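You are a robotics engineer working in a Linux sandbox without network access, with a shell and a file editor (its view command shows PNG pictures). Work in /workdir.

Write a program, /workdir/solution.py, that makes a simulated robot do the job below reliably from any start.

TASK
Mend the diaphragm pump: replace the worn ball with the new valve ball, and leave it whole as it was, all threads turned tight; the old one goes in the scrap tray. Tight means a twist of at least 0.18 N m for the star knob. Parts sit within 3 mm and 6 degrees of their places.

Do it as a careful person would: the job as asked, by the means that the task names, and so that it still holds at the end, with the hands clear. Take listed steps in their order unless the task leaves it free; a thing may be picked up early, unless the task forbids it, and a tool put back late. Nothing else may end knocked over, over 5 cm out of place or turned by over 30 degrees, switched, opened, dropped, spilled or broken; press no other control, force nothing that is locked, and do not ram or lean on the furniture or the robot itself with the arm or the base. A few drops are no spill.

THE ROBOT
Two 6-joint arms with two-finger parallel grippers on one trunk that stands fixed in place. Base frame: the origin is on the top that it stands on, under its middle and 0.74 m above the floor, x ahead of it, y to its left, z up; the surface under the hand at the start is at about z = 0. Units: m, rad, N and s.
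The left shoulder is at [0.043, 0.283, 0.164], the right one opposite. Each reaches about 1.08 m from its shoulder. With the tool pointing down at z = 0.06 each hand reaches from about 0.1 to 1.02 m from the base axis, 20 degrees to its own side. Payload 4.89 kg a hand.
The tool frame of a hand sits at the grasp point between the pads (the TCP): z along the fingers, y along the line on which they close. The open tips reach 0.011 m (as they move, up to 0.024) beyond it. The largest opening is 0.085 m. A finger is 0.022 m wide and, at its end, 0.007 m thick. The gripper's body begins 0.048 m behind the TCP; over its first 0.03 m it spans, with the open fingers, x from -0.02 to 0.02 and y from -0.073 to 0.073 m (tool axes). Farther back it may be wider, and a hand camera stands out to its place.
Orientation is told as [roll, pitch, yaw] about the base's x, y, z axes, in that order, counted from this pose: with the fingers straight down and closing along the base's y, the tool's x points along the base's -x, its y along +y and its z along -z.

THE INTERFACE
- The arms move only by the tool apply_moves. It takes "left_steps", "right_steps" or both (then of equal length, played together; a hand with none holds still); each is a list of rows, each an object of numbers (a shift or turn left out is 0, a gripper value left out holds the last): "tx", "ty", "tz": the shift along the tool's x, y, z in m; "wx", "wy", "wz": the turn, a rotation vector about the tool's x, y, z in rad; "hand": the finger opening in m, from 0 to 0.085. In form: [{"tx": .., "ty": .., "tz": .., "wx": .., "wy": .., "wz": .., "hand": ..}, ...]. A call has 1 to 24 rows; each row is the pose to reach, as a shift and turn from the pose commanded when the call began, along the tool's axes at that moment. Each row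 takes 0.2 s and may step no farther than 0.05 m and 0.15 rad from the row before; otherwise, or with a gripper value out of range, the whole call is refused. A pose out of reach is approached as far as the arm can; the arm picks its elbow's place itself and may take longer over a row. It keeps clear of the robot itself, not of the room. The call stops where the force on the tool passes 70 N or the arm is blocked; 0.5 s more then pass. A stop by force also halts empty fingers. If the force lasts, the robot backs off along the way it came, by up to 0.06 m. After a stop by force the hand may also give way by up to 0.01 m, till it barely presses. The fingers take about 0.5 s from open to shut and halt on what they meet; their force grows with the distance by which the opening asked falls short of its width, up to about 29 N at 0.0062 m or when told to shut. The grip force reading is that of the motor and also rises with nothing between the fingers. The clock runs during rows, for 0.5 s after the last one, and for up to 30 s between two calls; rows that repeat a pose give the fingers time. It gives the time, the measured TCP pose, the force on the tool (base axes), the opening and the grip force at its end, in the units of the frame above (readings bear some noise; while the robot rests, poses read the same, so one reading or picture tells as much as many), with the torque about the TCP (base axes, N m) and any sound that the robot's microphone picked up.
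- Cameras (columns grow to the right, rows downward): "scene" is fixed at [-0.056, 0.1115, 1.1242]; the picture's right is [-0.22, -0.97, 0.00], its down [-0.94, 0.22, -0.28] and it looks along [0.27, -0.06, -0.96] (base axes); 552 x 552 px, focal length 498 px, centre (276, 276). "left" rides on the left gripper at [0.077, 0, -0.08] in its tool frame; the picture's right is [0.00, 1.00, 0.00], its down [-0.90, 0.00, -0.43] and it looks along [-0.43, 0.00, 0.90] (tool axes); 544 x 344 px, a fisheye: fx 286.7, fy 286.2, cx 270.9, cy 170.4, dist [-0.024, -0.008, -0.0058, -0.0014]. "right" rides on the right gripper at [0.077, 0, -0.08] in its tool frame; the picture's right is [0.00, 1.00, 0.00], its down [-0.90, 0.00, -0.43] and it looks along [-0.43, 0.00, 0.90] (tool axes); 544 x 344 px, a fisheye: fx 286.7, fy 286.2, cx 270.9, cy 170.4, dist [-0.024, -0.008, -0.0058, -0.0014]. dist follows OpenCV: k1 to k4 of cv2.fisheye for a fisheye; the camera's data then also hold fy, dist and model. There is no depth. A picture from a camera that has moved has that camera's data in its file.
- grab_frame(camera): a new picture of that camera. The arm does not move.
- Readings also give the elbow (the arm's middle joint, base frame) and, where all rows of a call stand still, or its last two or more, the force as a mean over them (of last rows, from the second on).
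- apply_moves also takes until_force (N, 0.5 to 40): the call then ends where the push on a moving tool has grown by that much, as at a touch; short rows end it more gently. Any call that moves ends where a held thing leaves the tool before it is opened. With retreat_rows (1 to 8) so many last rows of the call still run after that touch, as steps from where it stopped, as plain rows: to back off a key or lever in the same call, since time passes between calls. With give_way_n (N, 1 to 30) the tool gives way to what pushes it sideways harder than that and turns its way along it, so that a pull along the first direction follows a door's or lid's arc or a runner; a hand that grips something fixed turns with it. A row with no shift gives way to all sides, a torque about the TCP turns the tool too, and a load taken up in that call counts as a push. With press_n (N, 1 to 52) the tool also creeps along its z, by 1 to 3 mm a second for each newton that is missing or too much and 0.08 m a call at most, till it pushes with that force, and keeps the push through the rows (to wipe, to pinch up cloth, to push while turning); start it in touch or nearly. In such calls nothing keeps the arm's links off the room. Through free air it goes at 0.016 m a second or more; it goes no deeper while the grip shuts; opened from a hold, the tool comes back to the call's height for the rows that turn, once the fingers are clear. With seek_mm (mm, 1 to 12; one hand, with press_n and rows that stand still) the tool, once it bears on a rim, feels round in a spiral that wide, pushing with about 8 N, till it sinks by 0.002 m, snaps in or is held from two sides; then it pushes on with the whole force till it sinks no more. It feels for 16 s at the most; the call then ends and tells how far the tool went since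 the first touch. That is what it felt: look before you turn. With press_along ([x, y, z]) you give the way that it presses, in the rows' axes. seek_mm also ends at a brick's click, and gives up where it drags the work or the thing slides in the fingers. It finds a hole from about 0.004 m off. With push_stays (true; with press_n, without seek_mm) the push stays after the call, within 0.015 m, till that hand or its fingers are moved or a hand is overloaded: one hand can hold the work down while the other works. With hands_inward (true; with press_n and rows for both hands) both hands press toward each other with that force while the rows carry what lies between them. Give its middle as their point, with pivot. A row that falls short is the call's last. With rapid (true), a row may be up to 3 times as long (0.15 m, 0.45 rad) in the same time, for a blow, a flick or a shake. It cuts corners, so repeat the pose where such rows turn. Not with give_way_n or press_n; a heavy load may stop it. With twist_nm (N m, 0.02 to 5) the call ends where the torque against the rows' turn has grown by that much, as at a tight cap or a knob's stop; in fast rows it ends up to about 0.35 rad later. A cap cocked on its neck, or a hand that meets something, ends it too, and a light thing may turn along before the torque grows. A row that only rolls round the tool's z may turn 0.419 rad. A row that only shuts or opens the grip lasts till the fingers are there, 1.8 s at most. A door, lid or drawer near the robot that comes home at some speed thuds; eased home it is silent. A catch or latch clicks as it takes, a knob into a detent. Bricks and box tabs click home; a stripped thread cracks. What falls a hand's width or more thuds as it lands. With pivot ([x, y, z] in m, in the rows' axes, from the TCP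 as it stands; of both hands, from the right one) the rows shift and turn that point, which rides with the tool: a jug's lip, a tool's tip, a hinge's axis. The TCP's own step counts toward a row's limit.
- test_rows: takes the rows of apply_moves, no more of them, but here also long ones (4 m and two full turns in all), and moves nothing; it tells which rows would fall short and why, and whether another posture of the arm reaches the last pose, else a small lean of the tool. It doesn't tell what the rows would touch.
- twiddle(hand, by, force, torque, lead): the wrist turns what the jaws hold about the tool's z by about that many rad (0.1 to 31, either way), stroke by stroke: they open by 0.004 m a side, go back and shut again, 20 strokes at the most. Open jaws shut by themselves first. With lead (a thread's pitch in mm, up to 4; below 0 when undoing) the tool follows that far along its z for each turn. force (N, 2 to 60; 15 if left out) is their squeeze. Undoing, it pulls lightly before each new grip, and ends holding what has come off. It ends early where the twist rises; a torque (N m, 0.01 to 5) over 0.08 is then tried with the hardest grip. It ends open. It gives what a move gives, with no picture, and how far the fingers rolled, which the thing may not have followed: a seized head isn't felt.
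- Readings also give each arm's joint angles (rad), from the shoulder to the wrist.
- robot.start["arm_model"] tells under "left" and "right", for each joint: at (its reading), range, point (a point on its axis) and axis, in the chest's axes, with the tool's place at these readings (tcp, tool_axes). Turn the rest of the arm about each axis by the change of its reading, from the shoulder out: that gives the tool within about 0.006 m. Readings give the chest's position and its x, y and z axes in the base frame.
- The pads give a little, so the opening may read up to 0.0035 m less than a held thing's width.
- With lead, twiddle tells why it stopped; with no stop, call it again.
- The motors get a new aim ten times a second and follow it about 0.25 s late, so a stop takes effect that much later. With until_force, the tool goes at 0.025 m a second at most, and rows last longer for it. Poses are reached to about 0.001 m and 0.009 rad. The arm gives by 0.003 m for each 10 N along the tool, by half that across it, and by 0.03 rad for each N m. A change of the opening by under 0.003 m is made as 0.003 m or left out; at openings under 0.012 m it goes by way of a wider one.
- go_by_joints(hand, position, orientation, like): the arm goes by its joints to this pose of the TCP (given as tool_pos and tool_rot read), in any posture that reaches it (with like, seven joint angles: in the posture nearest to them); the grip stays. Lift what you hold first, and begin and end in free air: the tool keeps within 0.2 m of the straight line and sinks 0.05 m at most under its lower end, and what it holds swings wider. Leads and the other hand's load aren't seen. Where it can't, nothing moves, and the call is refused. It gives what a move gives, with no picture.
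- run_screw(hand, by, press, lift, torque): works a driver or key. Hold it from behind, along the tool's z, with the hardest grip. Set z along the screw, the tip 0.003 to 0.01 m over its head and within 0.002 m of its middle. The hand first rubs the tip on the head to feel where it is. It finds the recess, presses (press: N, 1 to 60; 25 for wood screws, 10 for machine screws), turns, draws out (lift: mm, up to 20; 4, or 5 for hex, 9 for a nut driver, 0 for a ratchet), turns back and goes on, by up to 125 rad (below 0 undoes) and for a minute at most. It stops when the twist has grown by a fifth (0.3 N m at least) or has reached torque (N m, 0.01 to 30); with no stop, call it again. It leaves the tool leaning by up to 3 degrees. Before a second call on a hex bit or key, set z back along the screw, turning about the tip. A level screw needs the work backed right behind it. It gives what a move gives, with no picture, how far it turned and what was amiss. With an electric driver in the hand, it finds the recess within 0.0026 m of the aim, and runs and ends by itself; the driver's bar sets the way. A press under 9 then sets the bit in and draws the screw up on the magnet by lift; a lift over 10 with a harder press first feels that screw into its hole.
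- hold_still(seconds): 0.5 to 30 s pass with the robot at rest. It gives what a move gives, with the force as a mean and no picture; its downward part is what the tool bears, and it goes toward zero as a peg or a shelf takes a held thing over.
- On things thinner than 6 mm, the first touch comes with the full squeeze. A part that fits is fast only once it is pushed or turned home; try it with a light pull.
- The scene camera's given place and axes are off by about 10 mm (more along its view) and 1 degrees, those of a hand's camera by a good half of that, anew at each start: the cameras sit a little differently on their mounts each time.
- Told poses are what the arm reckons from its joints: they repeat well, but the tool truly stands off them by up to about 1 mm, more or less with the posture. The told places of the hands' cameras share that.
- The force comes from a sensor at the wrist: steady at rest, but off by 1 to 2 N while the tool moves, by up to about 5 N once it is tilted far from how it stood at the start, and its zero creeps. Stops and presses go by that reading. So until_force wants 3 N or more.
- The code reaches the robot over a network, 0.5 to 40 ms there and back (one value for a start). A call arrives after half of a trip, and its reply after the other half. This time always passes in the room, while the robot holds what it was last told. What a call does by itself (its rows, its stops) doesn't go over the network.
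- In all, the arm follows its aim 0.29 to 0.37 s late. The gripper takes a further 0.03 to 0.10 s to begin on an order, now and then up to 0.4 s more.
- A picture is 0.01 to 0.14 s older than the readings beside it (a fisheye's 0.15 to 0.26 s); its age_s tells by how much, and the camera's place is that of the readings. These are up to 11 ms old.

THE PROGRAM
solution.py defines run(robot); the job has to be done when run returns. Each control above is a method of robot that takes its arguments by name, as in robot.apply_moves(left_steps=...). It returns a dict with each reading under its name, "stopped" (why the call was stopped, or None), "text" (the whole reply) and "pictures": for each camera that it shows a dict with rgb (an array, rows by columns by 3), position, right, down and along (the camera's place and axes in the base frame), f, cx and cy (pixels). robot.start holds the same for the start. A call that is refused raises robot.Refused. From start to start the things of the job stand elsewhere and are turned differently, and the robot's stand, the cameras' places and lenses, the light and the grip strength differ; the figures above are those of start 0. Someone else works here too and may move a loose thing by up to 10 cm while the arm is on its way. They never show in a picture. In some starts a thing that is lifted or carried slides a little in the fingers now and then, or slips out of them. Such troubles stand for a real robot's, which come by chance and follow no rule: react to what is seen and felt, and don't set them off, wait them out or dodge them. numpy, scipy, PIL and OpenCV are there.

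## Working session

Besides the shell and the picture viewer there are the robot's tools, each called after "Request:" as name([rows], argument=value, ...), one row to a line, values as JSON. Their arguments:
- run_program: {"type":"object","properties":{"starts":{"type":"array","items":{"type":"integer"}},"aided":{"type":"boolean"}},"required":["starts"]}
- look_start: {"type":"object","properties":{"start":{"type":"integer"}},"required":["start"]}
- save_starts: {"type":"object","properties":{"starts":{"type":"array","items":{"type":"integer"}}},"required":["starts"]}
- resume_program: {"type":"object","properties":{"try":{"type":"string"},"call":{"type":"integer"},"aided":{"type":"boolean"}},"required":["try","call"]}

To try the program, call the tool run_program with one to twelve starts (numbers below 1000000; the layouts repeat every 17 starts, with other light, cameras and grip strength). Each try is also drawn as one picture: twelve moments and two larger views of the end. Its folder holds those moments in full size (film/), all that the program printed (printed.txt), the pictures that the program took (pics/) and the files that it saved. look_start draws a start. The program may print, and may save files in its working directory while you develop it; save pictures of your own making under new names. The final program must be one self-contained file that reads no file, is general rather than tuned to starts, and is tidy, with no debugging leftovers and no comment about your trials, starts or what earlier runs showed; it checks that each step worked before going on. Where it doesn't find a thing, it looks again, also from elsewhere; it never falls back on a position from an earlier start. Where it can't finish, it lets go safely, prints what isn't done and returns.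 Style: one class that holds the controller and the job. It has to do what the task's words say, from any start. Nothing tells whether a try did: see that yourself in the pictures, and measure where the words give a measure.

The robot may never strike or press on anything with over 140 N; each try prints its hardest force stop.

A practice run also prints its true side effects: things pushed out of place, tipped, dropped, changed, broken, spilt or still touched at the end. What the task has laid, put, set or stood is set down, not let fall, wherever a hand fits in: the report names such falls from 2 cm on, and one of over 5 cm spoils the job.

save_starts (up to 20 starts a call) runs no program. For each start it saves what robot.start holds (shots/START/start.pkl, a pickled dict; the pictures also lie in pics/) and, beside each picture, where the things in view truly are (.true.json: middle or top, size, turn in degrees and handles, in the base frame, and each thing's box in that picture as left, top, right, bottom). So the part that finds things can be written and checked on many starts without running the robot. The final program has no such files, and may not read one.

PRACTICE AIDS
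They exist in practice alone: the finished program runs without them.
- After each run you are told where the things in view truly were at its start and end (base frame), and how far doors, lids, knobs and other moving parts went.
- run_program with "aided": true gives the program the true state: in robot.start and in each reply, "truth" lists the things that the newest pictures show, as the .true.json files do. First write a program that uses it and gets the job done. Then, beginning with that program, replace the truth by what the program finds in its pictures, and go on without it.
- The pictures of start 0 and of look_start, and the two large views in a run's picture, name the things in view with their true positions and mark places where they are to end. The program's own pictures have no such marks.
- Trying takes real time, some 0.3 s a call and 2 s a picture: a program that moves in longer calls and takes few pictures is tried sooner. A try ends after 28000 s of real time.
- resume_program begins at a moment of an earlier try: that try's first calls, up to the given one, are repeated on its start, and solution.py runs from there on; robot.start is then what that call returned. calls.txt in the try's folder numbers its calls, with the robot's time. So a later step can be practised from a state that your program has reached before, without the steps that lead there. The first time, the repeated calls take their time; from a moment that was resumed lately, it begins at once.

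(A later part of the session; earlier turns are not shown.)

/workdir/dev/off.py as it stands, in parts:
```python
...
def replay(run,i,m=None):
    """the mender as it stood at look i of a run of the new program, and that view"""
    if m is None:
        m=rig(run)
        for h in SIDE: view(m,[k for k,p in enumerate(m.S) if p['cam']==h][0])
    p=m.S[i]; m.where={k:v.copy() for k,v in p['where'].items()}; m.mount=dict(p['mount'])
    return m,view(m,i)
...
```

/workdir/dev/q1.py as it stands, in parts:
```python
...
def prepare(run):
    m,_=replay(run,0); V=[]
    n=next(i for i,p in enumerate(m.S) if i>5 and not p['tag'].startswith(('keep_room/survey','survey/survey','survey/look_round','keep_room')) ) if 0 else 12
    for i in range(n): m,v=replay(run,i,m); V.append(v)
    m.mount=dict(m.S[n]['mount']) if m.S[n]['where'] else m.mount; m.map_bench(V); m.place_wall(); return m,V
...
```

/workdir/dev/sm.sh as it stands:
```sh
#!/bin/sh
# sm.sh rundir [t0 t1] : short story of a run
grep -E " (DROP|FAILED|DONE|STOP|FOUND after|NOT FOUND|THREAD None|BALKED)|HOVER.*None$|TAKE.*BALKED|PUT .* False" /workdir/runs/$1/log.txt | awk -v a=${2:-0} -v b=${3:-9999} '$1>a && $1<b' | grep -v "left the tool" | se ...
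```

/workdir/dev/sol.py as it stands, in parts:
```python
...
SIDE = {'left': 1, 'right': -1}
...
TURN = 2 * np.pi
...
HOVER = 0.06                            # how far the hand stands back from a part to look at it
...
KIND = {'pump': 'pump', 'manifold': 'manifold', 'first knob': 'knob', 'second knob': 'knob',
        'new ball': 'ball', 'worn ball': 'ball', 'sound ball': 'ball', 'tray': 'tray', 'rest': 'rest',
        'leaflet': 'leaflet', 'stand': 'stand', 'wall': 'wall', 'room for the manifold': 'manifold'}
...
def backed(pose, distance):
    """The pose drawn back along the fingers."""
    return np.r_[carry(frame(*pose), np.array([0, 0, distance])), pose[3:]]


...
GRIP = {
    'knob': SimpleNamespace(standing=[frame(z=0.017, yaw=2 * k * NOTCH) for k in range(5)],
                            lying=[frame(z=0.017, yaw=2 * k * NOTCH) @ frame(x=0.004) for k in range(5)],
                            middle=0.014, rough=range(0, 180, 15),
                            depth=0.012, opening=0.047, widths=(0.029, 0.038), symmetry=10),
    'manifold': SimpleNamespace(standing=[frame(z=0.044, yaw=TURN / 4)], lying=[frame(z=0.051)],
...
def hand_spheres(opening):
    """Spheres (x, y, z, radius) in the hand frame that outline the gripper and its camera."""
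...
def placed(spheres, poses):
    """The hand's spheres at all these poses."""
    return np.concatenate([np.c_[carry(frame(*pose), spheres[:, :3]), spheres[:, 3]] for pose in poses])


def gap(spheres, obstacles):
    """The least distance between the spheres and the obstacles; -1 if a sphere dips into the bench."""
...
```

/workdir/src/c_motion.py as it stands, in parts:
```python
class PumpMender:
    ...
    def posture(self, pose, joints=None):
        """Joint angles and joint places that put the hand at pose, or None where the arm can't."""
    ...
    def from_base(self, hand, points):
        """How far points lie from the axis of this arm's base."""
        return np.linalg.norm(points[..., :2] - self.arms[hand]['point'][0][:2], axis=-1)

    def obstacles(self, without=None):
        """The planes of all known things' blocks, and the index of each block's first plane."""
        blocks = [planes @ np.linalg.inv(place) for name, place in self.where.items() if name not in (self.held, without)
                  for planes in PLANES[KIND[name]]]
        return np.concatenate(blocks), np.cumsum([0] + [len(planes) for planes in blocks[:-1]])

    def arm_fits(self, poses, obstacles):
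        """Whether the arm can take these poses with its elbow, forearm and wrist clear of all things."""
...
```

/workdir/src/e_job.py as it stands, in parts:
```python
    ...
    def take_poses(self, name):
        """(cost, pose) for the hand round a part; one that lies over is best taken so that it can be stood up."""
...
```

```bash
cd /workdir; sed -i 's#s/0\\.(\[0-9\])/.\\1/g#s/([^0-9])0\\.([0-9])/\\1.\\2/g#' dev/sm.sh; for s in 53 54 55 57 59 62 63; do echo == $s; W=100 dev/sm.sh 020_start$s | grep -v -E "F 3 |THREAD" | head -16; done; awk '$1>416 && $1<424' runs/020_start52/log.txt | cut -c1-200 | head -12;  awk '$1>1223 && $1<1238' runs/020_start66/log.txt | cut -c1-200 | head -12
```

```text
== 53
  76.7 NOT FOUND new ball 
 122.9 F 6 new ball [.071,-.129,.013] err [-.2,.6,-.4] tilt 0/0 
 265.1 DROP first from [.175,.15,.189] to ([.166,.148,.176],0,'way .010')
 293.3 F 6 first [.166,.147,.164] err [.8,-.5,-.9] tilt 0/0 
 475.3 DROP second from [.272,-.045,.159] to ([.337,-.08,.011],180,'way .074')
 686.7 DROP first from [.213,.18,.186] to ([.209,.221,.017],90,'way .041')
 725.9 F 6 first [.215,.21,.015] err [-1.3,.9,-1.2] tilt 90/90 
 800.3 TAKE first False BALKED
1060.5 FAILED screw_on ('first',) practice time is up
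1060.5 DONE first None
1137.2 STOP out of reach [.295,-.099,.08,1.074,-.611]
1333.3 DROP second from [.27,-.038,.118] to ([.281,-.055,.011],0,'way .020')
1486.9 DONE second True
== 54
 229.0 DROP first from [.074,.107,.175] to ([.142,.114,.015],90,'way .069')
 276.2 F 6 first [.13,.118,.015] err [.0,-4.0,.8] tilt 90/90 
 422.1 DROP second from [-.007,-.144,.158] to ([-.081,-.197,.011],180,'way .091')
 455.7 F 6 second [-.082,-.198,.022] err [-1.3,-2.4,.0] tilt 180/180 
 801.3 DROP first from [.202,.079,.126] to ([.743,-.143,-.727],56,'way .585')
 801.3 FAILED screw_on ('first',) on the floor
 801.3 DONE first None
1031.8 DROP second from [.183,-.163,.185] to ([1.652,-1.007,-.727],56,'way 1.694')
1031.8 FAILED screw_on ('second',) on the floor
1031.8 DONE second None
== 55
 209.1 DROP first from [.178,.152,.189] to ([.252,-.529,.011],0,'way .685')
 295.0 F 9 first [.252,-.53,.0] err [-.5,.1,.0] tilt 0/0 
 442.9 DROP second from [.192,-.044,.189] to ([.165,-.047,.176],0,'way .027')
 472.0 F 6 second [.165,-.048,.163] err [.8,-.0,-2.1] tilt 0/0 
 726.8 DROP first from [.25,.079,.118] to ([.209,.066,.021],180,'way .043')
 822.5 F 12 first [.209,.065,.032] err [-.6,-1.2,-.0] tilt 180/180 
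 904.7 F 9 first [.208,.066,.032] err [-1.3,-1.0,-.0] tilt 180/180 
1168.3 FAILED screw_on ('first',) practice time is up
1168.3 DONE first None
1327.7 DROP second from [.218,-.043,.185] to ([.358,.031,.013],56,'way .158')
1371.9 F 6 second [.36,.02,.007] err [-.0,.2,3.6] tilt 58/56 
1607.3 DONE second True
== 57
 220.4 DROP first from [.212,.176,.189] to ([.134,.34,.015],90,'way .182')
 264.6 F 6 first [.134,.327,.015] err [.1,-2.0,.8] tilt 90/90 
 400.1 DROP second from [.231,-.043,.189] to ([.283,-.032,.011],180,'way .053')
 688.3 DROP first from [.239,.194,.1] to ([.258,.171,.015],90,'way .030')
 721.6 F 6 first [.249,.178,.015] err [2.3,-3.0,.8] tilt 90/90 
 905.1 DONE first True
 986.4 STOP out of reach [.314,-.11,.066,-1.724,.782]
 987.2 STOP out of reach [.314,-.11,.066,-1.724,.782]
 988.0 STOP out of reach [.314,-.11,.066,-1.724,.782]
 990.5 STOP out of reach [.314,-.113,.069,-1.723,.782]
 990.5 TAKE second False BALKED
1079.7 F 6 second [.33,-.132,.0] err [-1.2,.0,.0] tilt 0/0 
1235.4 DROP second from [.248,-.077,.145] to ([.236,-.107,.016],90,'way .032')
1270.5 F 6 second [.242,-.099,.015] err [-3.9,-3.3,-.2] tilt 90/90 
1461.1 DONE second True
== 59
 216.1 DROP first from [.125,.053,.188] to ([.159,.11,.011],180,'way .066')
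 387.4 DROP second from [.108,-.14,.189] to ([.135,-.149,.176],0,'way .028')
 417.5 F 6 second [.135,-.148,.164] err [-1.0,-.0,-1.5] tilt 0/0 
 662.7 STOP stopped in row 14 (left hand): the force on the tool passed its limit at 76 N (the readi
 681.3 DROP first from [.208,.096,.17] to ([.194,.088,.013],56,'way .016')
 941.1 DONE first True
1106.4 DROP second from [.134,-.15,.185] to ([-.05,-.072,.014],56,'way .199')
1149.8 F 6 second [-.043,-.065,.007] err [-2.2,-2.8,2.6] tilt 58/56 
1344.5 DONE second True
== 62
 235.8 DROP first from [.071,.109,.145] to ([-.006,.065,.015],90,'way .089')
 489.1 F 21 first [.007,.063,.015] err [1.5,-.0,.8] tilt 90/90 
 635.1 DROP second from [-.007,-.143,.069] to ([.004,-.103,.016],90,'way .042')
 733.4 F 12 second [.016,-.099,.015] err [.5,-.2,-.2] tilt 90/90 
 782.2 HOVER first right held None None
 841.2 HOVER first right held None None
 920.4 F 9 first [.006,.067,.015] err [1.0,-1.3,.8] tilt 90/90 
 956.1 HOVER first right held None None
1039.6 F 9 first [.006,.066,.015] err [.3,-3.2,.8] tilt 90/90 
1039.6 FAILED screw_on ('first',) too many tries
1039.6 DONE first None
== 63
  77.5 NOT FOUND new ball 
 113.9 F 6 new ball [.25,.079,.013] err [-1.4,-.3,-.4] tilt 0/0 
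 255.6 DROP first from [.251,.208,.159] to ([.302,.132,.015],90,'way .092')
 286.6 F 6 first [.311,.14,.015] err [-2.3,-2.4,.8] tilt 90/90 
 436.1 DROP second from [.272,-.044,.084] to ([.294,-.03,.011],0,'way .026')
 549.3 F 9 first [.318,.352,.0] err [-.7,2.8,-3.0] tilt 0/56 
 570.8 HOVER first right held None None
 796.9 DROP first from [.338,.442,.164] to ([.342,.412,.011],0,'way .031')
 840.0 F 6 first [.341,.413,.0] err [-.4,.4,.0] tilt 0/0 
1058.8 DONE first True
1216.8 DROP second from [.253,-.029,.185] to ([.346,-.011,.014],56,'way .095')
1247.6 F 6 second [.356,-.012,.007] err [-1.2,-.6,2.6] tilt 58/56 
1341.6 TAKE second False BALKED
1477.5 DONE second True
 416.6     hold_still 0 {'seconds': 0.5} right [0.1979, -0.1074, 0.2499, -0.941, 0.002] w 0.0468 F [-0.2, 0.5, 0.3] T [-0.08, -0.06, 0.01]  
 416.6 LOOK 21 search/look_round/look second knob
 416.6 LOCATE second knob 3 0.96 [0.257, -0.091, 0.007]
 416.6 FOUND after 3 second knob [0.257, -0.091, 0.007] err [-2.2, -0.3, 2.6] yaw 5.5 tilt 58/56 [(0.96, 0.5), (0.72, 1.0)]
 416.6 PUT second knob True None
 416.6 STEP screw_on ('first knob',)
 416.6 CPU 2.6 ['travel', 'venture', 'venture', 'follow', 'send', 'send']
 423.2     apply_moves 16 {} right [0.4203, -0.4207, 0.4201, -0.005, -0.002] w 0.0468 F [0.3, 1.1, 0.4] T [-0.16, 0.02, 0.0]  
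 423.2 NOT IN REACH [0.194, 0.202, 0.022, -1.637, -0.611] t: row 7, 8, 9 (row 7: the arm would meet the other arm; short by 0.096 m and 0.209 rad; no clear posture reaches the last p
 423.2 NOT IN REACH [0.194, 0.201, 0.022, -1.637, -0.436] t: row 7, 8, 9 (row 7: the arm would meet the other arm; short by 0.02 m and 0.035 rad; no clear posture reaches the last po
 423.2 NOT IN REACH [0.194, 0.202, 0.022, 1.505, 0.524] t: row 7, 8, 9 (row 7: the arm would meet the other arm; short by 0.08 m and 0.157 rad; no clear posture reaches the last po
 423.2 NOT IN REACH [0.194, 0.2, 0.021, -1.637, -0.262] t: row 7, 8 (row 7: the arm would meet the other arm; short by 0.16 m and 0.0 rad; no clear posture reaches the last pose fr
1223.3     hold_still 0 {'seconds': 0.5} right [0.0103, -0.1301, 0.2499, 3.6342, -0.0] w 0.0468 F [-0.1, 1.7, 0.2] T [-0.26, 0.0, -0.02]  
1223.3 LOOK 67 search/look_round/look second knob
1223.3 LOCATE second knob 3 0.93 [0.066, -0.187, 0.0]
1223.3 FOUND after 3 second knob [0.066, -0.187, 0.0] err [-1.1, 1.7, 0.0] yaw -3.1 tilt 0/0 [(0.94, 1.0), (0.61, 0.5)]
1223.3 NOT IN REACH [0.066, -0.187, 0.023, 0.958, 0.0] t: row 7 (row 7: the arm would meet the robot's body; short by 0.022 m and 0.0 rad; no clear posture reaches the last pose f
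1223.3 CPU 4.5 ['travel', 'venture', 'venture', 'follow', 'send', 'send']
1232.5     apply_moves 20 {} right [0.2635, -0.1654, 0.4197, 1.878, -0.003] w 0.0468 F [-0.1, 1.3, 0.7] T [-0.21, 0.0, -0.01]  
1236.3     apply_moves 16 {} right [0.4198, -0.4195, 0.4206, 0.002, 0.002] w 0.0468 F [0.2, 1.1, 0.1] T [-0.17, 0.06, -0.01]  
1237.7     apply_moves 1 {} left [0.418, 0.4206, 0.4197, 0.004, 0.002] w 0.0468 F [1.1, -0.2, 0.1] T [0.02, 0.13, -0.03]  
1237.7 NOT IN REACH [0.066, -0.187, 0.023, 0.958, 0.0] : row 5, 6, 7, 8, 9 (row 5: the arm would meet the other arm; short by 0.094 m and 0.105 rad; no clear posture reaches the l
1237.7 NOT IN REACH [0.065, -0.187, 0.023, 0.958, -0.175] : row 6, 7, 8, 9 (row 6: the arm would meet the other arm; short by 0.106 m and 0.105 rad; no clear posture reaches the last
1237.7 NOT IN REACH [0.065, -0.188, 0.023, 0.958, -0.349] : row 6, 7, 8, 9 (row 6: the arm would meet the other arm; short by 0.108 m and 0.122 rad; no clear posture reaches the last
```

```bash
cd /workdir/dev; cat > r1.py <<'EOF'
from q1 import *
for arg in sys.argv[1:]:
    run,t,name=arg.split(':'); run=run.replace('_','_start'); name+=' knob'*(name in('first','second')); m,_=prepare(run)
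    i=next(i for i,p in enumerate(m.S) if p['clock']>float(t) and p['cam']!='scene'); m,v=replay(run,i,m); m.held=None
    print(arg,np.round(m.where[name][:3,3],3),'tilt',round(np.degrees(np.arccos(m.where[name][2,2]))))
    o=list(m.take_poses(name)); sp=hand_spheres(GRIP[KIND[name]].opening); ob=m.obstacles(without=name)
    room=np.array([gap(placed(sp,[backed(p,b) for b in np.linspace(0,HOVER,4)]),ob) for _,p in o])
    key=lambda p:'%d/%d'%(round(np.degrees((p[3]+np.pi)%TURN-np.pi)),round(np.degrees(p[4])))
    print(' options',len(o),'clear',(room>0.002).sum(),'nearly',(room>-0.006).sum(), sorted({key(p) for (_,p),r in zip(o,room) if r>0.002})[::3][:30])
    for hand in SIDE:
        m.hand=hand; A=[];B=[]
        for (_,p),r in zip(o,room):
            if r<=0.002: continue
            for yaw in (p[3]+np.pi)%TURN+np.array([-3,-1,1])*np.pi:
                q=np.r_[p[:3],yaw,p[4]]
                if m.posture(q) is not None:
                    A.append(q)
                    if m.arm_fits([q,backed(q,HOVER)],ob): B.append(q)
        print(' ',hand,'posture',len(A),'fits',len(B),[key(q)+'r%.2f'%m.from_base(hand,backed(q,0.242)) for q in B][::max(1,len(B)//14)])
EOF
python3 r1.py 020_52:430:first 020_66:1240:second 020_62:790:first; cd ..; awk '$1>416 && $1<424' runs/020_start52/log.txt | grep "NOT IN" | sed -E 's/row [0-9, ]+\(row [0-9]+: the arm would//; s/; no clear.*//' | cut -c20-130 | tail -8;  awk '$1>733 && $1<783' runs/020_start62/log.txt | grep "NOT IN" | sed -E 's/row [0-9, ]+\(row [0-9]+: the arm would//; s/; no clear.*//' | cut -c20-130 | tail -8
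```

```text
020_52:430:first [0.193 0.195 0.022] tilt 180
 options 714 clear 46 nearly 357 ['-100/-15', '-100/-35', '-70/-25', '-85/-15', '-85/-30', '-85/-45', '-94/-25', '-94/-40', '110/30', '110/45', '80/40', '80/55', '86/40', '86/55', '95/40', '95/55']
  left posture 0 fits 0 []
  right posture 46 fits 41 ['-94/-45r0.81', '-94/-35r0.78', '-94/-25r0.74', '-94/-15r0.70', '86/35r0.78', '86/45r0.81', '80/30r0.76', '80/40r0.79', '80/50r0.82', '-100/-35r0.77', '-100/-25r0.74', '95/30r0.75', '95/40r0.79', '-85/-45r0.80', '-85/-35r0.77', '-85/-25r0.73', '-85/-15r0.69', '110/30r0.74', '110/40r0.77', '-70/-35r0.76', '-70/-25r0.72']
020_66:1240:second [ 0.066 -0.187  0.   ] tilt 0
 options 210 clear 24 nearly 133 ['-125/25', '-125/40', '-125/55', '-161/55', '-89/35', '55/-15', '55/-30', '55/-45']
  left posture 24 fits 17 ['19/-45r0.68', '-161/45r0.68', '-89/25r0.71', '-89/30r0.73', '-125/25r0.70', '-125/30r0.71', '-125/35r0.73', '-125/40r0.75', '55/-40r0.75', '55/-35r0.73', '55/-30r0.71', '55/-25r0.70', '55/-20r0.68', '55/-15r0.66', '55/-10r0.64', '55/-5r0.62', '55/0r0.61']
  right posture 1 fits 1 ['55/0r0.23']
020_62:790:first [0.008 0.064 0.015] tilt 90
 options 546 clear 0 nearly 51 []
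  left posture 0 fits 0 []
  right posture 0 fits 0 []
 [0.194, 0.202, 0.022, -1.637, -0.611] t:  meet the other arm; short by 0.096 m and 0.209 rad
 [0.194, 0.201, 0.022, -1.637, -0.436] t:  meet the other arm; short by 0.02 m and 0.035 rad
 [0.194, 0.202, 0.022, 1.505, 0.524] t:  meet the other arm; short by 0.08 m and 0.157 rad
 [0.194, 0.2, 0.021, -1.637, -0.262] t:  meet the other arm; short by 0.16 m and 0.0 rad
 [0.192, 0.197, 0.022, -1.218, -0.436] t:  meet the other arm; short by 0.059 m and 0.0 rad
 [0.192, 0.197, 0.022, 1.924, 0.436] t:  meet the other arm; short by 0.059 m and 0.0 rad
 [0.192, 0.198, 0.022, 1.924, 0.611] t:  meet the other arm; short by 0.125 m and 0.279 rad
```

```bash
cd /workdir; f(){ awk -v a=$2 -v b=$3 '$1>a && $1<b' runs/020_start$1/log.txt | grep -E "HOVER|TAKE|PUT|FOUND|AGAIN|STOP|SEARCH" | sed -E 's/ knob//; s/, /,/g; s/([^0-9])0\.([0-9])/\1.\2/g' | cut -c1-115; }; echo 53; f 53 720 1060 | head -40; echo 55; f 55 820 1168 | head -30
```

```text
53
 725.9 FOUND after 6 first [.215,.21,.015] err [-1.3,.9,-1.2] yaw 31.7 tilt 90/90 [(.82,.0),(.43,1.0)]
 725.9 PUT first True None
 725.9 SEARCH first [.215,.21,.015] []
 754.4 FOUND after 3 first [.215,.211,.015] err [-3.6,1.5,-1.2] yaw -28.9 tilt 90/90 [(.84,.0),(.42,1.0)]
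 774.8 HOVER first left held None [.21,.223,.027,.106,.262]
 775.8 AGAIN first [.215,.209,.015] err [-2.6,-.2,-1.2] yaw -36.0 tilt 90/90 [(.84,.0)]
 775.8 TAKE first False 
 778.1 HOVER first left held None [.211,.221,.027,-.017,.262]
 779.1 AGAIN first [.216,.209,.015] err [-2.6,-1.1,-2.4] yaw -34.3 tilt 90/90 [(.79,.0)]
 779.1 TAKE first False 
 781.4 HOVER first left held None [.212,.221,.026,.012,.262]
 782.4 AGAIN first [.216,.209,.015] err [-1.8,-.2,-3.6] yaw -35.9 tilt 90/90 [(.79,.0)]
 782.4 TAKE first False 
 784.6 HOVER first left held None [.211,.221,.026,-.016,.175]
 785.7 AGAIN first [.215,.208,.015] err [-2.6,-1.7,-2.4] yaw 33.9 tilt 90/90 [(.64,.0)]
 785.7 TAKE first False 
 787.5 HOVER first left held None [.211,.221,.026,-.054,.175]
 788.6 AGAIN first [.215,.208,.015] err [-.5,-1.1,-2.4] yaw 32.8 tilt 90/90 [(.6,.0)]
 788.6 TAKE first False 
 790.4 HOVER first left held None [.211,.221,.026,-.073,.175]
 791.4 AGAIN first [.215,.208,.015] err [-2.6,-1.5,-2.4] yaw 33.2 tilt 90/90 [(.59,.0)]
 791.4 TAKE first False 
 793.3 HOVER first left held None [.211,.221,.026,-.066,.175]
 794.3 AGAIN first [.216,.208,.015] err [-.3,-.8,-3.6] yaw 30.8 tilt 90/90 [(.64,.0)]
 800.3 TAKE first False BALKED
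 804.6 HOVER first left held None [.214,.222,.026,.153,.349]
 805.6 AGAIN first [.215,.21,.015] err [-2.7,.6,-1.2] yaw 35.8 tilt 90/90 [(.74,.0)]
 805.6 TAKE first False 
 807.9 HOVER first left held None [.212,.223,.027,.241,.349]
 808.9 AGAIN first [.215,.21,.015] err [-2.8,.3,-2.4] yaw -36.0 tilt 90/90 [(.79,.0)]
 808.9 TAKE first False 
 811.1 HOVER first left held None [.212,.223,.026,.245,.349]
 812.1 AGAIN first [.215,.21,.015] err [-2.8,.6,-3.6] yaw -35.6 tilt 90/90 [(.74,.0)]
 812.1 TAKE first False 
 814.5 HOVER first left held None [.212,.223,.026,.251,.349]
 815.5 AGAIN first [.215,.21,.015] err [-2.8,.6,-3.6] yaw -35.7 tilt 90/90 [(.75,.0)]
 823.2 TAKE first True 
 826.7 HOVER first left held first knob [.281,.265,.022,.968,.96]
 834.8 SEARCH first [.288,.252,.013] []
 850.2 FOUND after 3 first [.285,.25,.015] err [-1.4,2.2,.8] yaw 17.3 tilt 90/90 [(.93,.0),(.41,.5)]
55
 822.5 FOUND after 12 first [.209,.065,.032] err [-.6,-1.2,-.0] yaw 34.0 tilt 180/180 [(.9,-1.0),(.64,.5)]
 822.5 PUT first True None
 822.5 SEARCH first [.209,.065,.032] []
 904.7 FOUND after 9 first [.208,.066,.032] err [-1.3,-1.0,-.0] yaw -35.4 tilt 180/180 [(.68,-1.0),(.55,.0)]
 934.8 HOVER first right held None [.217,.065,.036,-.112,.785]
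 935.8 AGAIN first [.208,.065,.032] err [-1.3,-1.1,-.0] yaw 35.8 tilt 180/180 [(.79,-1.0)]
 942.2 TAKE first True 
 950.8 HOVER first right held first knob [.298,.05,.025,1.885,-.785]
 958.3 SEARCH first [.297,.054,.016] []
 981.4 FOUND after 3 first [.293,.05,.015] err [.1,-.1,-.2] yaw 19.2 tilt 90/90 [(.9,.0),(.38,1.0)]
 981.4 PUT first True None
1010.7 HOVER first left held None [.286,.07,.03,-1.235,-.349]
1011.7 AGAIN first [.293,.048,.015] err [.9,-2.3,-.2] yaw 18.2 tilt 90/90 [(.84,.0)]
1018.7 TAKE first True 
1027.7 HOVER first left held first knob [.296,.257,.027,.629,.96]
1037.0 SEARCH first [.288,.252,.002] []
1052.8 FOUND after 3 first [.286,.25,.0] err [.6,-.5,.0] yaw -.0 tilt 0/0 [(1.0,1.0),(.2,.5)]
1052.8 PUT first True None
1058.3 HOVER first left held None [.286,.25,.029,-2.496,.0]
1059.3 AGAIN first [.286,.25,.0] err [1.2,-.4,.0] yaw -.1 tilt 0/0 [(.78,1.0)]
1066.7 TAKE first True 
1073.1 HOVER first left held first knob [.166,.147,.194,-1.884,-.0]
```

```bash
cd /workdir; f(){ awk -v a=$2 -v b=$3 '$1>a && $1<b' runs/020_start$1/log.txt | sed -E 's/ knob//; s/, /,/g; s/([^0-9])0\.([0-9])/\1.\2/g; s/  +/ /g' | cut -c1-${4:-200}; }; f 59 640 668 230; echo; f 57 975 987.5 150;  grep -n -i "reach" runs/020_start57/calls.txt | head -3 | cut -c1-300; ls runs/020_start57
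```

```text
 640.5 apply_moves 1 {} left [.1322,.046,.209,1.885,-.002] w .0562 F [-1.1,1.1,-.7] T [-.17,-.18,-.03] 
 644.0 apply_moves 14 {'until_force': 3} left [.1323,.046,.1886,1.885,-.002] w .0562 F [-.7,.9,-.7] T [-.14,-.11,-.01] 
 647.9 apply_moves 14 {'press_n': 4} left [.1326,.0468,.1675,-3.7662,.004] w .0573 F [-.3,3.7,.7] T [-.24,-.06,-.04] 
 649.8 apply_moves 6 {'until_force': 5} left [.1324,.0461,.174,-3.7682,.002] w .0562 F [-1.5,3.0,.4] T [-.23,-.21,-.04] 
 651.1 apply_moves 3 {} left [.1323,.0464,.1989,-3.7662,.002] w .0562 F [.2,1.4,-.9] T [-.22,.01,-.02] 
 654.6 apply_moves 14 {} left [.1324,.0464,.1988,1.887,-.002] w .0562 F [-.4,1.0,-1.1] T [-.15,-.07,-.03] 
 655.5 apply_moves 1 {} left [.1342,.046,.2084,1.887,-.002] w .0562 F [-.4,1.1,-1.1] T [-.18,-.07,-.02] 
 659.0 apply_moves 14 {'until_force': 3} left [.1344,.0448,.1885,1.887,-.002] w .0562 F [.0,1.4,-.2] T [-.21,-.02,-.01] 
 662.7 apply_moves 14 {'press_n': 4} left [.1525,.0475,.1697,-3.2079,.035] w .0558 F [1.1,1.3,.5] T [-.18,.05,.06] stopped in row 14 (left hand): the force on the tool passed its limit at 76 N (the readings are from after the stop
 662.7 STOP stopped in row 14 (left hand): the force on the tool passed its limit at 76 N (the readings are from after the [.152,.048,.17,-3.208,.035]
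 664.6 apply_moves 6 {'until_force': 5} left [.1552,.0479,.1765,-3.1211,.045] w .055 F [-1.5,1.6,-.3] T [-.24,-.25,-.04] 
 665.9 apply_moves 3 {} left [.1543,.0481,.2019,-3.1211,.045] w .055 F [-.2,.5,-.1] T [-.08,-.03,-.03] 
 665.9 THREAD None

 975.2 apply_moves 7 {} right [.3142,-.1077,.0776,1.41,-.611] w .0472 F [.8,.8,1.8] T [-.24,.13,.03] 
 975.2 HOVER second right held None [.321,-.073,.028,1.41,-.611]
 976.2 hold_still 0 {'seconds': .5} right [.3141,-.1076,.0774,1.408,-.611] w .0472 F [.8,.6,1.9] T [-.23,.14,.03] 
 976.2 LOOK 56 look_again/look_again/look second
 976.2 AGAIN second [.326,-.046,.015] err [-2.0,3.4,-.2] yaw 18.8 tilt 90/90 [(.8,.0)]
 976.2 TAKE second False 
 976.2 NOT IN REACH [.322,-.067,.023,-1.731,.785] t: row 6,7 (row 6: the arm would meet the robot's body; short by .004 m and .0 rad; another posture 
 981.9 apply_moves 20 {} right [.3156,-.1107,.0776,-.7593,.352] w .0472 F [-.4,.6,.6] T [-.11,-.07,.02] 
 984.5 apply_moves 10 {} right [.3146,-.1135,.0699,-1.7152,.782] w .0472 F [1.0,.9,2.1] T [-.28,.16,.02] 
 984.5 HOVER second right held None [.322,-.071,.027,-1.731,.785]
 985.5 hold_still 0 {'seconds': .5} right [.3145,-.1135,.0698,-1.7152,.782] w .0472 F [1.2,.6,2.3] T [-.27,.18,.04] 
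 985.5 LOOK 57 look_again/look_again/look second
 985.5 AGAIN second [.325,-.049,.015] err [-3.1,.7,-.2] yaw 18.7 tilt 90/90 [(.32,.0)]
 986.4 apply_moves 2 {} right [.3144,-.1099,.0665,-1.7236,.782] w .0472 F [1.5,.8,2.5] T [-.3,.19,.08] out of reach 
 986.4 STOP out of reach [.314,-.11,.066,-1.724,.782]
 987.2 apply_moves 2 {} right [.3144,-.1101,.0664,-1.7236,.782] w .0472 F [1.5,.6,2.4] T [-.27,.2,.08] out of reach 
 987.2 STOP out of reach [.314,-.11,.066,-1.724,.782]
calls.txt
film
film.png
log.txt
meta.pkl
pics
printed.txt
solution.py
```

```bash
cd /workdir; ls runs/020_start54/film | head -20; python3 - <<'EOF'
import cv2,glob,numpy as np
a=[cv2.imread(sorted(glob.glob(f'/workdir/runs/020_start{s}/film/*.png'))[k]) for s in (57,59) for k in (0,)]
print([x.shape for x in a]); 
b=[cv2.imread(f'/workdir/runs/020_start{s}/pics/000_scene.png') for s in (57,59)]
h=450
cv2.imwrite('/workdir/v/q2.png',np.vstack([np.hstack([cv2.resize(x,(700,h)),cv2.resize(y,(h,h))]) for x,y in zip(a,b)]))
EOF
```

```text
00_0s.png
01_40s.png
02_90s.png
03_127s.png
04_175s.png
05_245s.png
06_398s.png
07_528s.png
08_654s.png
09_764s.png
10_941s.png
11_1041s.png
[(400, 640, 3), (400, 640, 3)]
```

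View /workdir/v/q2.png

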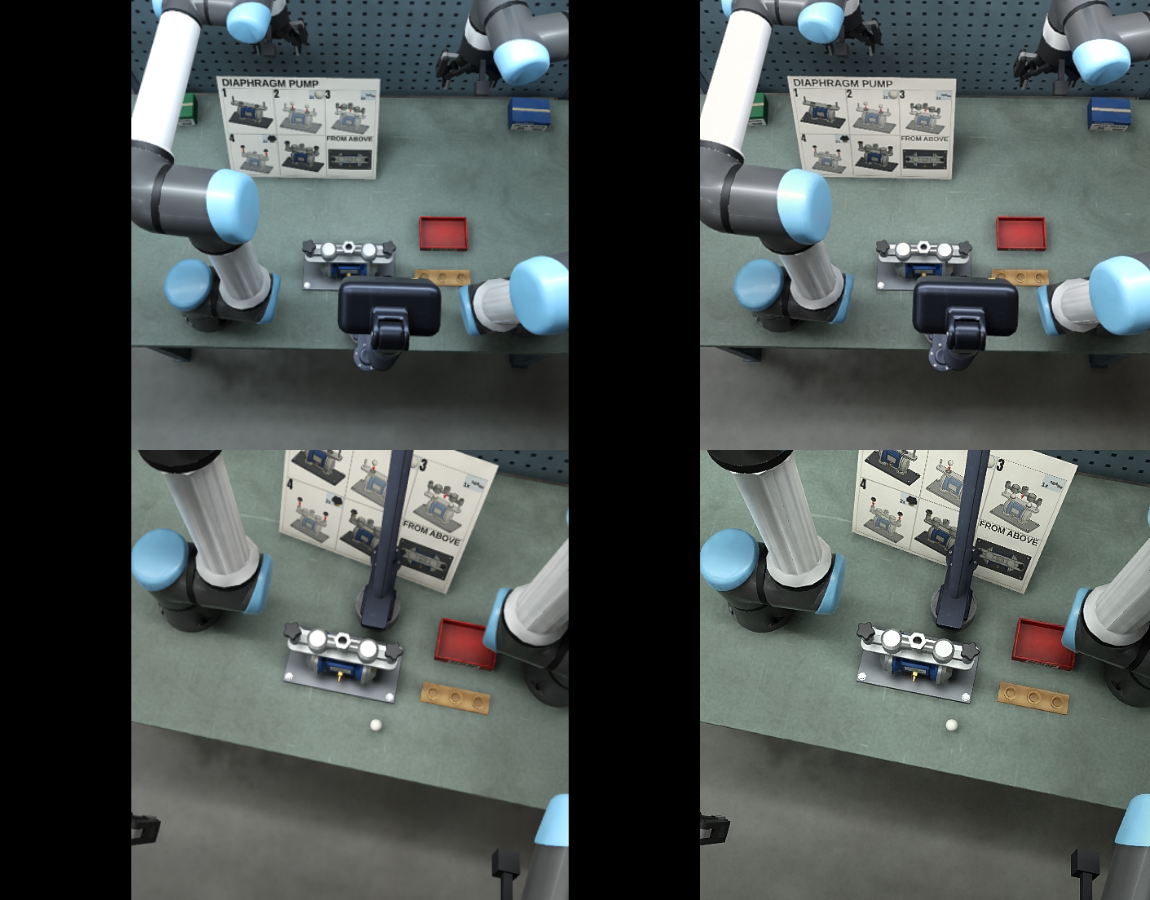

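```bash
cd /workdir && wc src/*.py && cat src/a_head.py
```

```text
  221  1527 11257 src/a_head.py
   97   682  5184 src/b_vision.py
  326  2067 18051 src/c_motion.py
  344  2321 20604 src/d_sight.py
  359  1867 17492 src/e_job.py
   90   802  6310 src/x_aid.py
   60   423  3667 src/y_drop.py
   35   206  1940 src/z_stat.py
 1532  9895 84505 total
"""Mend the diaphragm pump: open it, swap the worn ball for the new one, close it and tighten it.

Parts are found by fitting their outlines to the hand cameras' pictures, which are first calibrated on the pump.
Hand poses are (x, y, z, yaw, tilt); places of things are 4 x 4 transforms in the base frame.
"""
import contextlib
import itertools
from types import SimpleNamespace

import cv2
import numpy as np
from scipy.spatial import ConvexHull

SIDE = {'left': 1, 'right': -1}
FLIP = np.diag([-1., 1., -1., 1.])      # hand frame (z up the wrist, camera at -x) <-> tool frame
TURN = 2 * np.pi
NOTCH = TURN / 10                       # the jaws meet a five-lobed knob alike every 36 degrees
TILTS = np.radians(range(-45, 56, 5))   # how the hand can lean close to the bench
HOVER = 0.06                            # how far the hand stands back from a part to look at it
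PATIENCE = 4000                         # s; the job is given up after this time
TIGHT = 0.3                             # N m; the task asks for 0.18 at least
CELL, MAP = 0.003, 481                  # maps of the bench: the side of a cell, and the cells to a side

# How far a guess may be off, in m along and rad about the axes.
FLAT, LOOSE = (0.01, 0.01, 0, 0, 0, 0.3), (0.01, 0.01, 0.006, 0.15, 0.15, 0.3)
ON_STUD, MOUNT_SLACK = (0.0005, 0.0005, 0.003, 0, 0, 0.3), (0.006, 0.006, 0.006, 0.012, 0.012, 0.012)

# The pump's frame lies on the bench under its middle, with y along its length.
DECK, SLEEVE_TOP, STUD_TOP, SEAT_LEVEL = 0.122, 0.156, 0.165, 0.133
STUD, SEAT, PITCH, BALL = 0.098, 0.05, 0.0015, 0.0125
PLATE, TRAY_FLOOR, REST_TOP = 0.01, 0.004, 0.012

KIND = {'pump': 'pump', 'manifold': 'manifold', 'first knob': 'knob', 'second knob': 'knob',
        'new ball': 'ball', 'worn ball': 'ball', 'sound ball': 'ball', 'tray': 'tray', 'rest': 'rest',
        'leaflet': 'leaflet', 'stand': 'stand', 'wall': 'wall', 'room for the manifold': 'manifold'}
COLOUR = {'pump': 'solid', 'manifold': 'grey', 'first knob': 'dark', 'second knob': 'dark', 'new ball': 'white',
          'worn ball': 'brown', 'sound ball': 'white', 'tray': 'red', 'rest': 'brown', 'leaflet': 'solid'}
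GOOD_FIT = {'pump': 0.6, 'manifold': 0.45, 'knob': 0.7, 'ball': 0.7, 'tray': 0.5, 'rest': 0.5, 'leaflet': 0.4}
FAIR_FIT = 0.4
KNOBS = {'first knob': 1, 'second knob': -1}


# -------------------------------------------------------------------- geometry

def rigid(shift=(0, 0, 0), turn=(0, 0, 0)):
    """The transform of a shift and a rotation vector."""
    matrix = np.eye(4)
    matrix[:3, :3] = cv2.Rodrigues(np.array(turn, float))[0]
    matrix[:3, 3] = shift
    return matrix


def frame(x=0., y=0., z=0., yaw=0., tilt=0.):
    """The transform of a pose: a place, a yaw, and a tilt about the turned y axis."""
    c, s, ct, st = np.cos(yaw), np.sin(yaw), np.cos(tilt), np.sin(tilt)
    return np.array([[c * ct, -s, c * st, x], [s * ct, c, s * st, y], [-st, 0, ct, z], [0, 0, 0, 1]])


def pose_of(matrix, yaw_near=0.):
    """The inverse of frame(), with the yaw counted so that it lies within half a turn of yaw_near."""
    yaw = np.arctan2(-matrix[0, 1], matrix[1, 1])
    yaw += TURN * np.round((yaw_near - yaw) / TURN)
    return np.r_[matrix[:3, 3], yaw, np.arctan2(-matrix[2, 0], matrix[2, 2])]


def turn_of(matrix):
    """The rotation vector of a transform."""
    return cv2.Rodrigues(np.ascontiguousarray(matrix[:3, :3]))[0].ravel()


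def carry(matrix, points):
    return points @ matrix[:3, :3].T + matrix[:3, 3]


def apart(one, other):
    """The distance between two places."""
    return np.linalg.norm(one[:3, 3] - other[:3, 3])


def upright(place):
    return place[2, 2] > 0.98


def backed(pose, distance):
    """The pose drawn back along the fingers."""
    return np.r_[carry(frame(*pose), np.array([0, 0, distance])), pose[3:]]


def line(start, goal, step, turn=0.12):
    """Evenly spaced poses from start (left out) to goal."""
    change = goal - start
    count = int(np.ceil(max(np.linalg.norm(change[:3]) / step, np.linalg.norm(change[3:]) / turn) - 1e-6))
    return [start + change * (i + 1) / count for i in range(count)]


def ring(radius, z, count=16, x=0., y=0., phase=0.):
    angle = phase + np.arange(count) * TURN / count
    return np.c_[x + radius * np.cos(angle), y + radius * np.sin(angle), np.full(count, z)]


def lathe(*profile, **ring_options):
    """The corners of a round block with this profile of (radius, z)."""
    return np.concatenate([ring(radius, z, **ring_options) for radius, z in profile])


def drum(radius, low, high, **ring_options):
    return lathe((radius, low), (radius, high), **ring_options)


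def box(half_x, half_y, low, high, x=0., y=0.):
    return np.array([[x + i * half_x, y + j * half_y, z] for i in (-1, 1) for j in (-1, 1) for z in (low, high)])


def laid(points, z):
    """A round block laid down with its axis along y at the height z."""
    return points[:, [0, 2, 1]] + [0, 0, z]


def both_ends(*blocks):
    return [block * [1, end, 1] for block in blocks for end in (-1, 1)]


# Each kind of thing as convex blocks in its own frame: y runs along it, and but for a ball it stands on z = 0.
SHAPE = {
    'pump': [box(0.065, 0.125, 0, PLATE), box(0.022, 0.078, PLATE, 0.03), box(0.03, 0.034, 0.036, 0.095),
             box(0.053, 0.006, 0.04, 0.052), box(0.02, 0.07, 0.1, 0.116),
             np.concatenate([drum(0.014, 0.115, DECK, x=x, y=y, count=12) for x in (-0.009, 0.009) for y in (-STUD, STUD)]),
             *both_ends(laid(lathe((0.03, 0.034), (0.046, 0.047), (0.046, 0.057), (0.028, 0.075)), 0.066),
                        drum(0.004, DECK, STUD_TOP, y=STUD, count=6),
                        *[drum(0.009, PLATE, 0.016, x=x, y=0.112, count=6) for x in (-0.052, 0.052)])],
    'manifold': [drum(0.0173, 0.042, 0.054, count=6, phase=TURN / 12), drum(0.0108, 0.025, 0.042, count=12),
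                 laid(drum(0.01, -SEAT, SEAT, count=12), 0.0225),
                 *both_ends(drum(0.012, 0, 0.034, y=STUD), box(0.008, 0.015, 0.001, 0.014, y=0.078),
                            lathe((0.0212, 0), (0.0212, 0.031), (0.0185, 0.035), y=SEAT))],
    'knob': [drum(0.0085, 0, 0.0124, count=10), drum(0.0133, 0.0124, 0.022, count=10),
             *[carry(frame(yaw=2 * k * NOTCH), np.r_[drum(0.0044, 0.0124, 0.022, x=0.0126, count=12),
                                                     box(0.001, 0.008, 0.0124, 0.022, x=0.008)]) for k in range(5)]],
    'ball': [lathe(*[(1.01 * BALL * np.cos(a), 1.01 * BALL * np.sin(a)) for a in np.linspace(-1.5, 1.5, 11)], count=20)],
    'tray': [box(0.045, 0.065, 0, TRAY_FLOOR), *both_ends(box(0.045, 0.0025, 0, 0.028, y=0.0625)),
             box(0.0025, 0.065, 0, 0.028, x=0.0425), box(0.0025, 0.065, 0, 0.028, x=-0.0425)],
    'rest': [box(0.022, 0.075, 0, REST_TOP)],
    'leaflet': [box(0.0965, 0.21, 0, 0.003),
                np.r_[box(0.002, 0.21, 0, 0.001, x=-0.0945), box(0.002, 0.21, 0.264, 0.265, x=0.045)],
                np.r_[box(0.09, 0.14, 0, 0.001), box(0.002, 0.14, 0.2, 0.201, x=0.015)]],
    'stand': [drum(0.052, 0, 0.09, count=12), box(0.087, 0.032, 0.08, 0.115, x=-0.015),
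              np.r_[box(0.025, 0.025, 0.1, 0.101), box(0.025, 0.025, 0.6, 0.601, x=-0.17)],
              *both_ends(drum(0.08, 0, 0.12, x=0.06, y=0.42, count=8))],
    'wall': [box(0.1, 1, 0, 1.5, x=0.09), box(0.06, 1, 0, 0.12, x=-0.06)],     # with what is stored along it
}
BULK = {**SHAPE, 'knob': [drum(0.018, 0, 0.022, count=10)], 'ball': [drum(0.013, -BALL, BALL, count=8)]}
PLANES = {kind: [np.unique(np.round(ConvexHull(block).equations, 5), axis=0) for block in blocks]
          for kind, blocks in BULK.items()}

# The ways that a thing can lie on the bench, as (tilt, the yaws to try it at), in degrees.
RESTS = {'knob': [(0, (0, 24, 48)), (180, (0, 24, 48)), (-58, range(0, 360, 30)), (-90, range(0, 360, 30))],
         'manifold': [(0, (0,)), (50, (0, 180)), (90, (0, 180)), (130, (0, 180)), (180, (0,))], 'leaflet': [(0, (0, 180))]}

# How a part is held. Its holds are frames with y along the line of the jaws, for when it stands and when it lies;
# they come to be `depth` beyond the TCP. Where those are out of reach, the jaws close on its `middle` at one of the
# `rough` yaws. They open to `opening` round the part, and read within `widths` on it when it sits straight.
GRIP = {
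    'knob': SimpleNamespace(standing=[frame(z=0.017, yaw=2 * k * NOTCH) for k in range(5)],
                            lying=[frame(z=0.017, yaw=2 * k * NOTCH) @ frame(x=0.004) for k in range(5)],
                            middle=0.014, rough=range(0, 180, 15),
                            depth=0.012, opening=0.047, widths=(0.029, 0.038), symmetry=10),
    'manifold': SimpleNamespace(standing=[frame(z=0.044, yaw=TURN / 4)], lying=[frame(z=0.051)],
                                middle=0.033, rough=[90],
                                depth=0.012, opening=0.056, widths=(0.026, 0.037), symmetry=2),
    'ball': SimpleNamespace(standing=[frame(yaw=k * TURN / 48) for k in range(24)],
                            depth=0.018, opening=0.039, widths=(0.018, 0.028), symmetry=24),
}


def lowest(kind, place):
    return min(carry(place, block)[:, 2].min() for block in SHAPE[kind])


def footprint(kind, place, size):
    """A map of size x size cells, centred on the origin, that marks what lies under the thing."""
    marks = np.zeros((size, size), np.uint8)
    for block in SHAPE[kind]:
        cells = carry(place, block)[:, 1::-1] / CELL + size // 2
        cv2.fillConvexPoly(marks, cv2.convexHull(np.round(cells).astype(np.int32)), 1)
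    return marks


def fingertip(opening):
    return -np.interp(opening, [0.025, 0.05, 0.085], [0.024, 0.021, 0.011])


def finger_blocks(opening):
    half, tip = opening / 2, fingertip(opening)
    return both_ends(box(0.011, 0.004, tip, tip + 0.04, y=half + 0.004),
                     np.r_[box(0.02, 0.016, tip + 0.04, tip + 0.041, y=half + 0.017), box(0.02, 0.035, 0.07, 0.071, y=0.04)])


def hand_spheres(opening):
    """Spheres (x, y, z, radius) in the hand frame that outline the gripper and its camera."""
    half, tip = opening / 2, fingertip(opening)
    edge = np.array([[0.011, half, tip], [0.011, half + 0.007, tip], [0.011, half + 0.009, 0], [0.02, half + 0.033, 0.02],
                     [0.02, 0.07, 0.06], [0.02, 0.067, 0.08]])
    edge = np.concatenate([edge[:1]] + [np.linspace(a, b, 4)[1:] for a, b in zip(edge, edge[1:])])
    skin = np.concatenate([edge * [i, j, 1] for i in (-1, 0, 1) for j in (-1, 1)] + [ring(0.038, 0.085, 8)])
    bodies = [[0, 0, z, 0.04] for z in (0.115, 0.15, 0.19)] + [[x, 0, 0.096, 0.023] for x in (-0.08, -0.065, 0.037)]
    return np.r_[np.c_[skin, np.zeros(len(skin))], bodies]


def placed(spheres, poses):
    """The hand's spheres at all these poses."""
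    return np.concatenate([np.c_[carry(frame(*pose), spheres[:, :3]), spheres[:, 3]] for pose in poses])


def gap(spheres, obstacles):
    """The least distance between the spheres and the obstacles; -1 if a sphere dips into the bench."""
    planes, firsts = obstacles
    if (spheres[:, 2] - spheres[:, 3]).min() < -0.001:
        return -1.
    outside = np.maximum.reduceat(planes[:, :3] @ spheres[:, :3].T + planes[:, 3:], firsts)
    return (outside - spheres[:, 3]).min()
```

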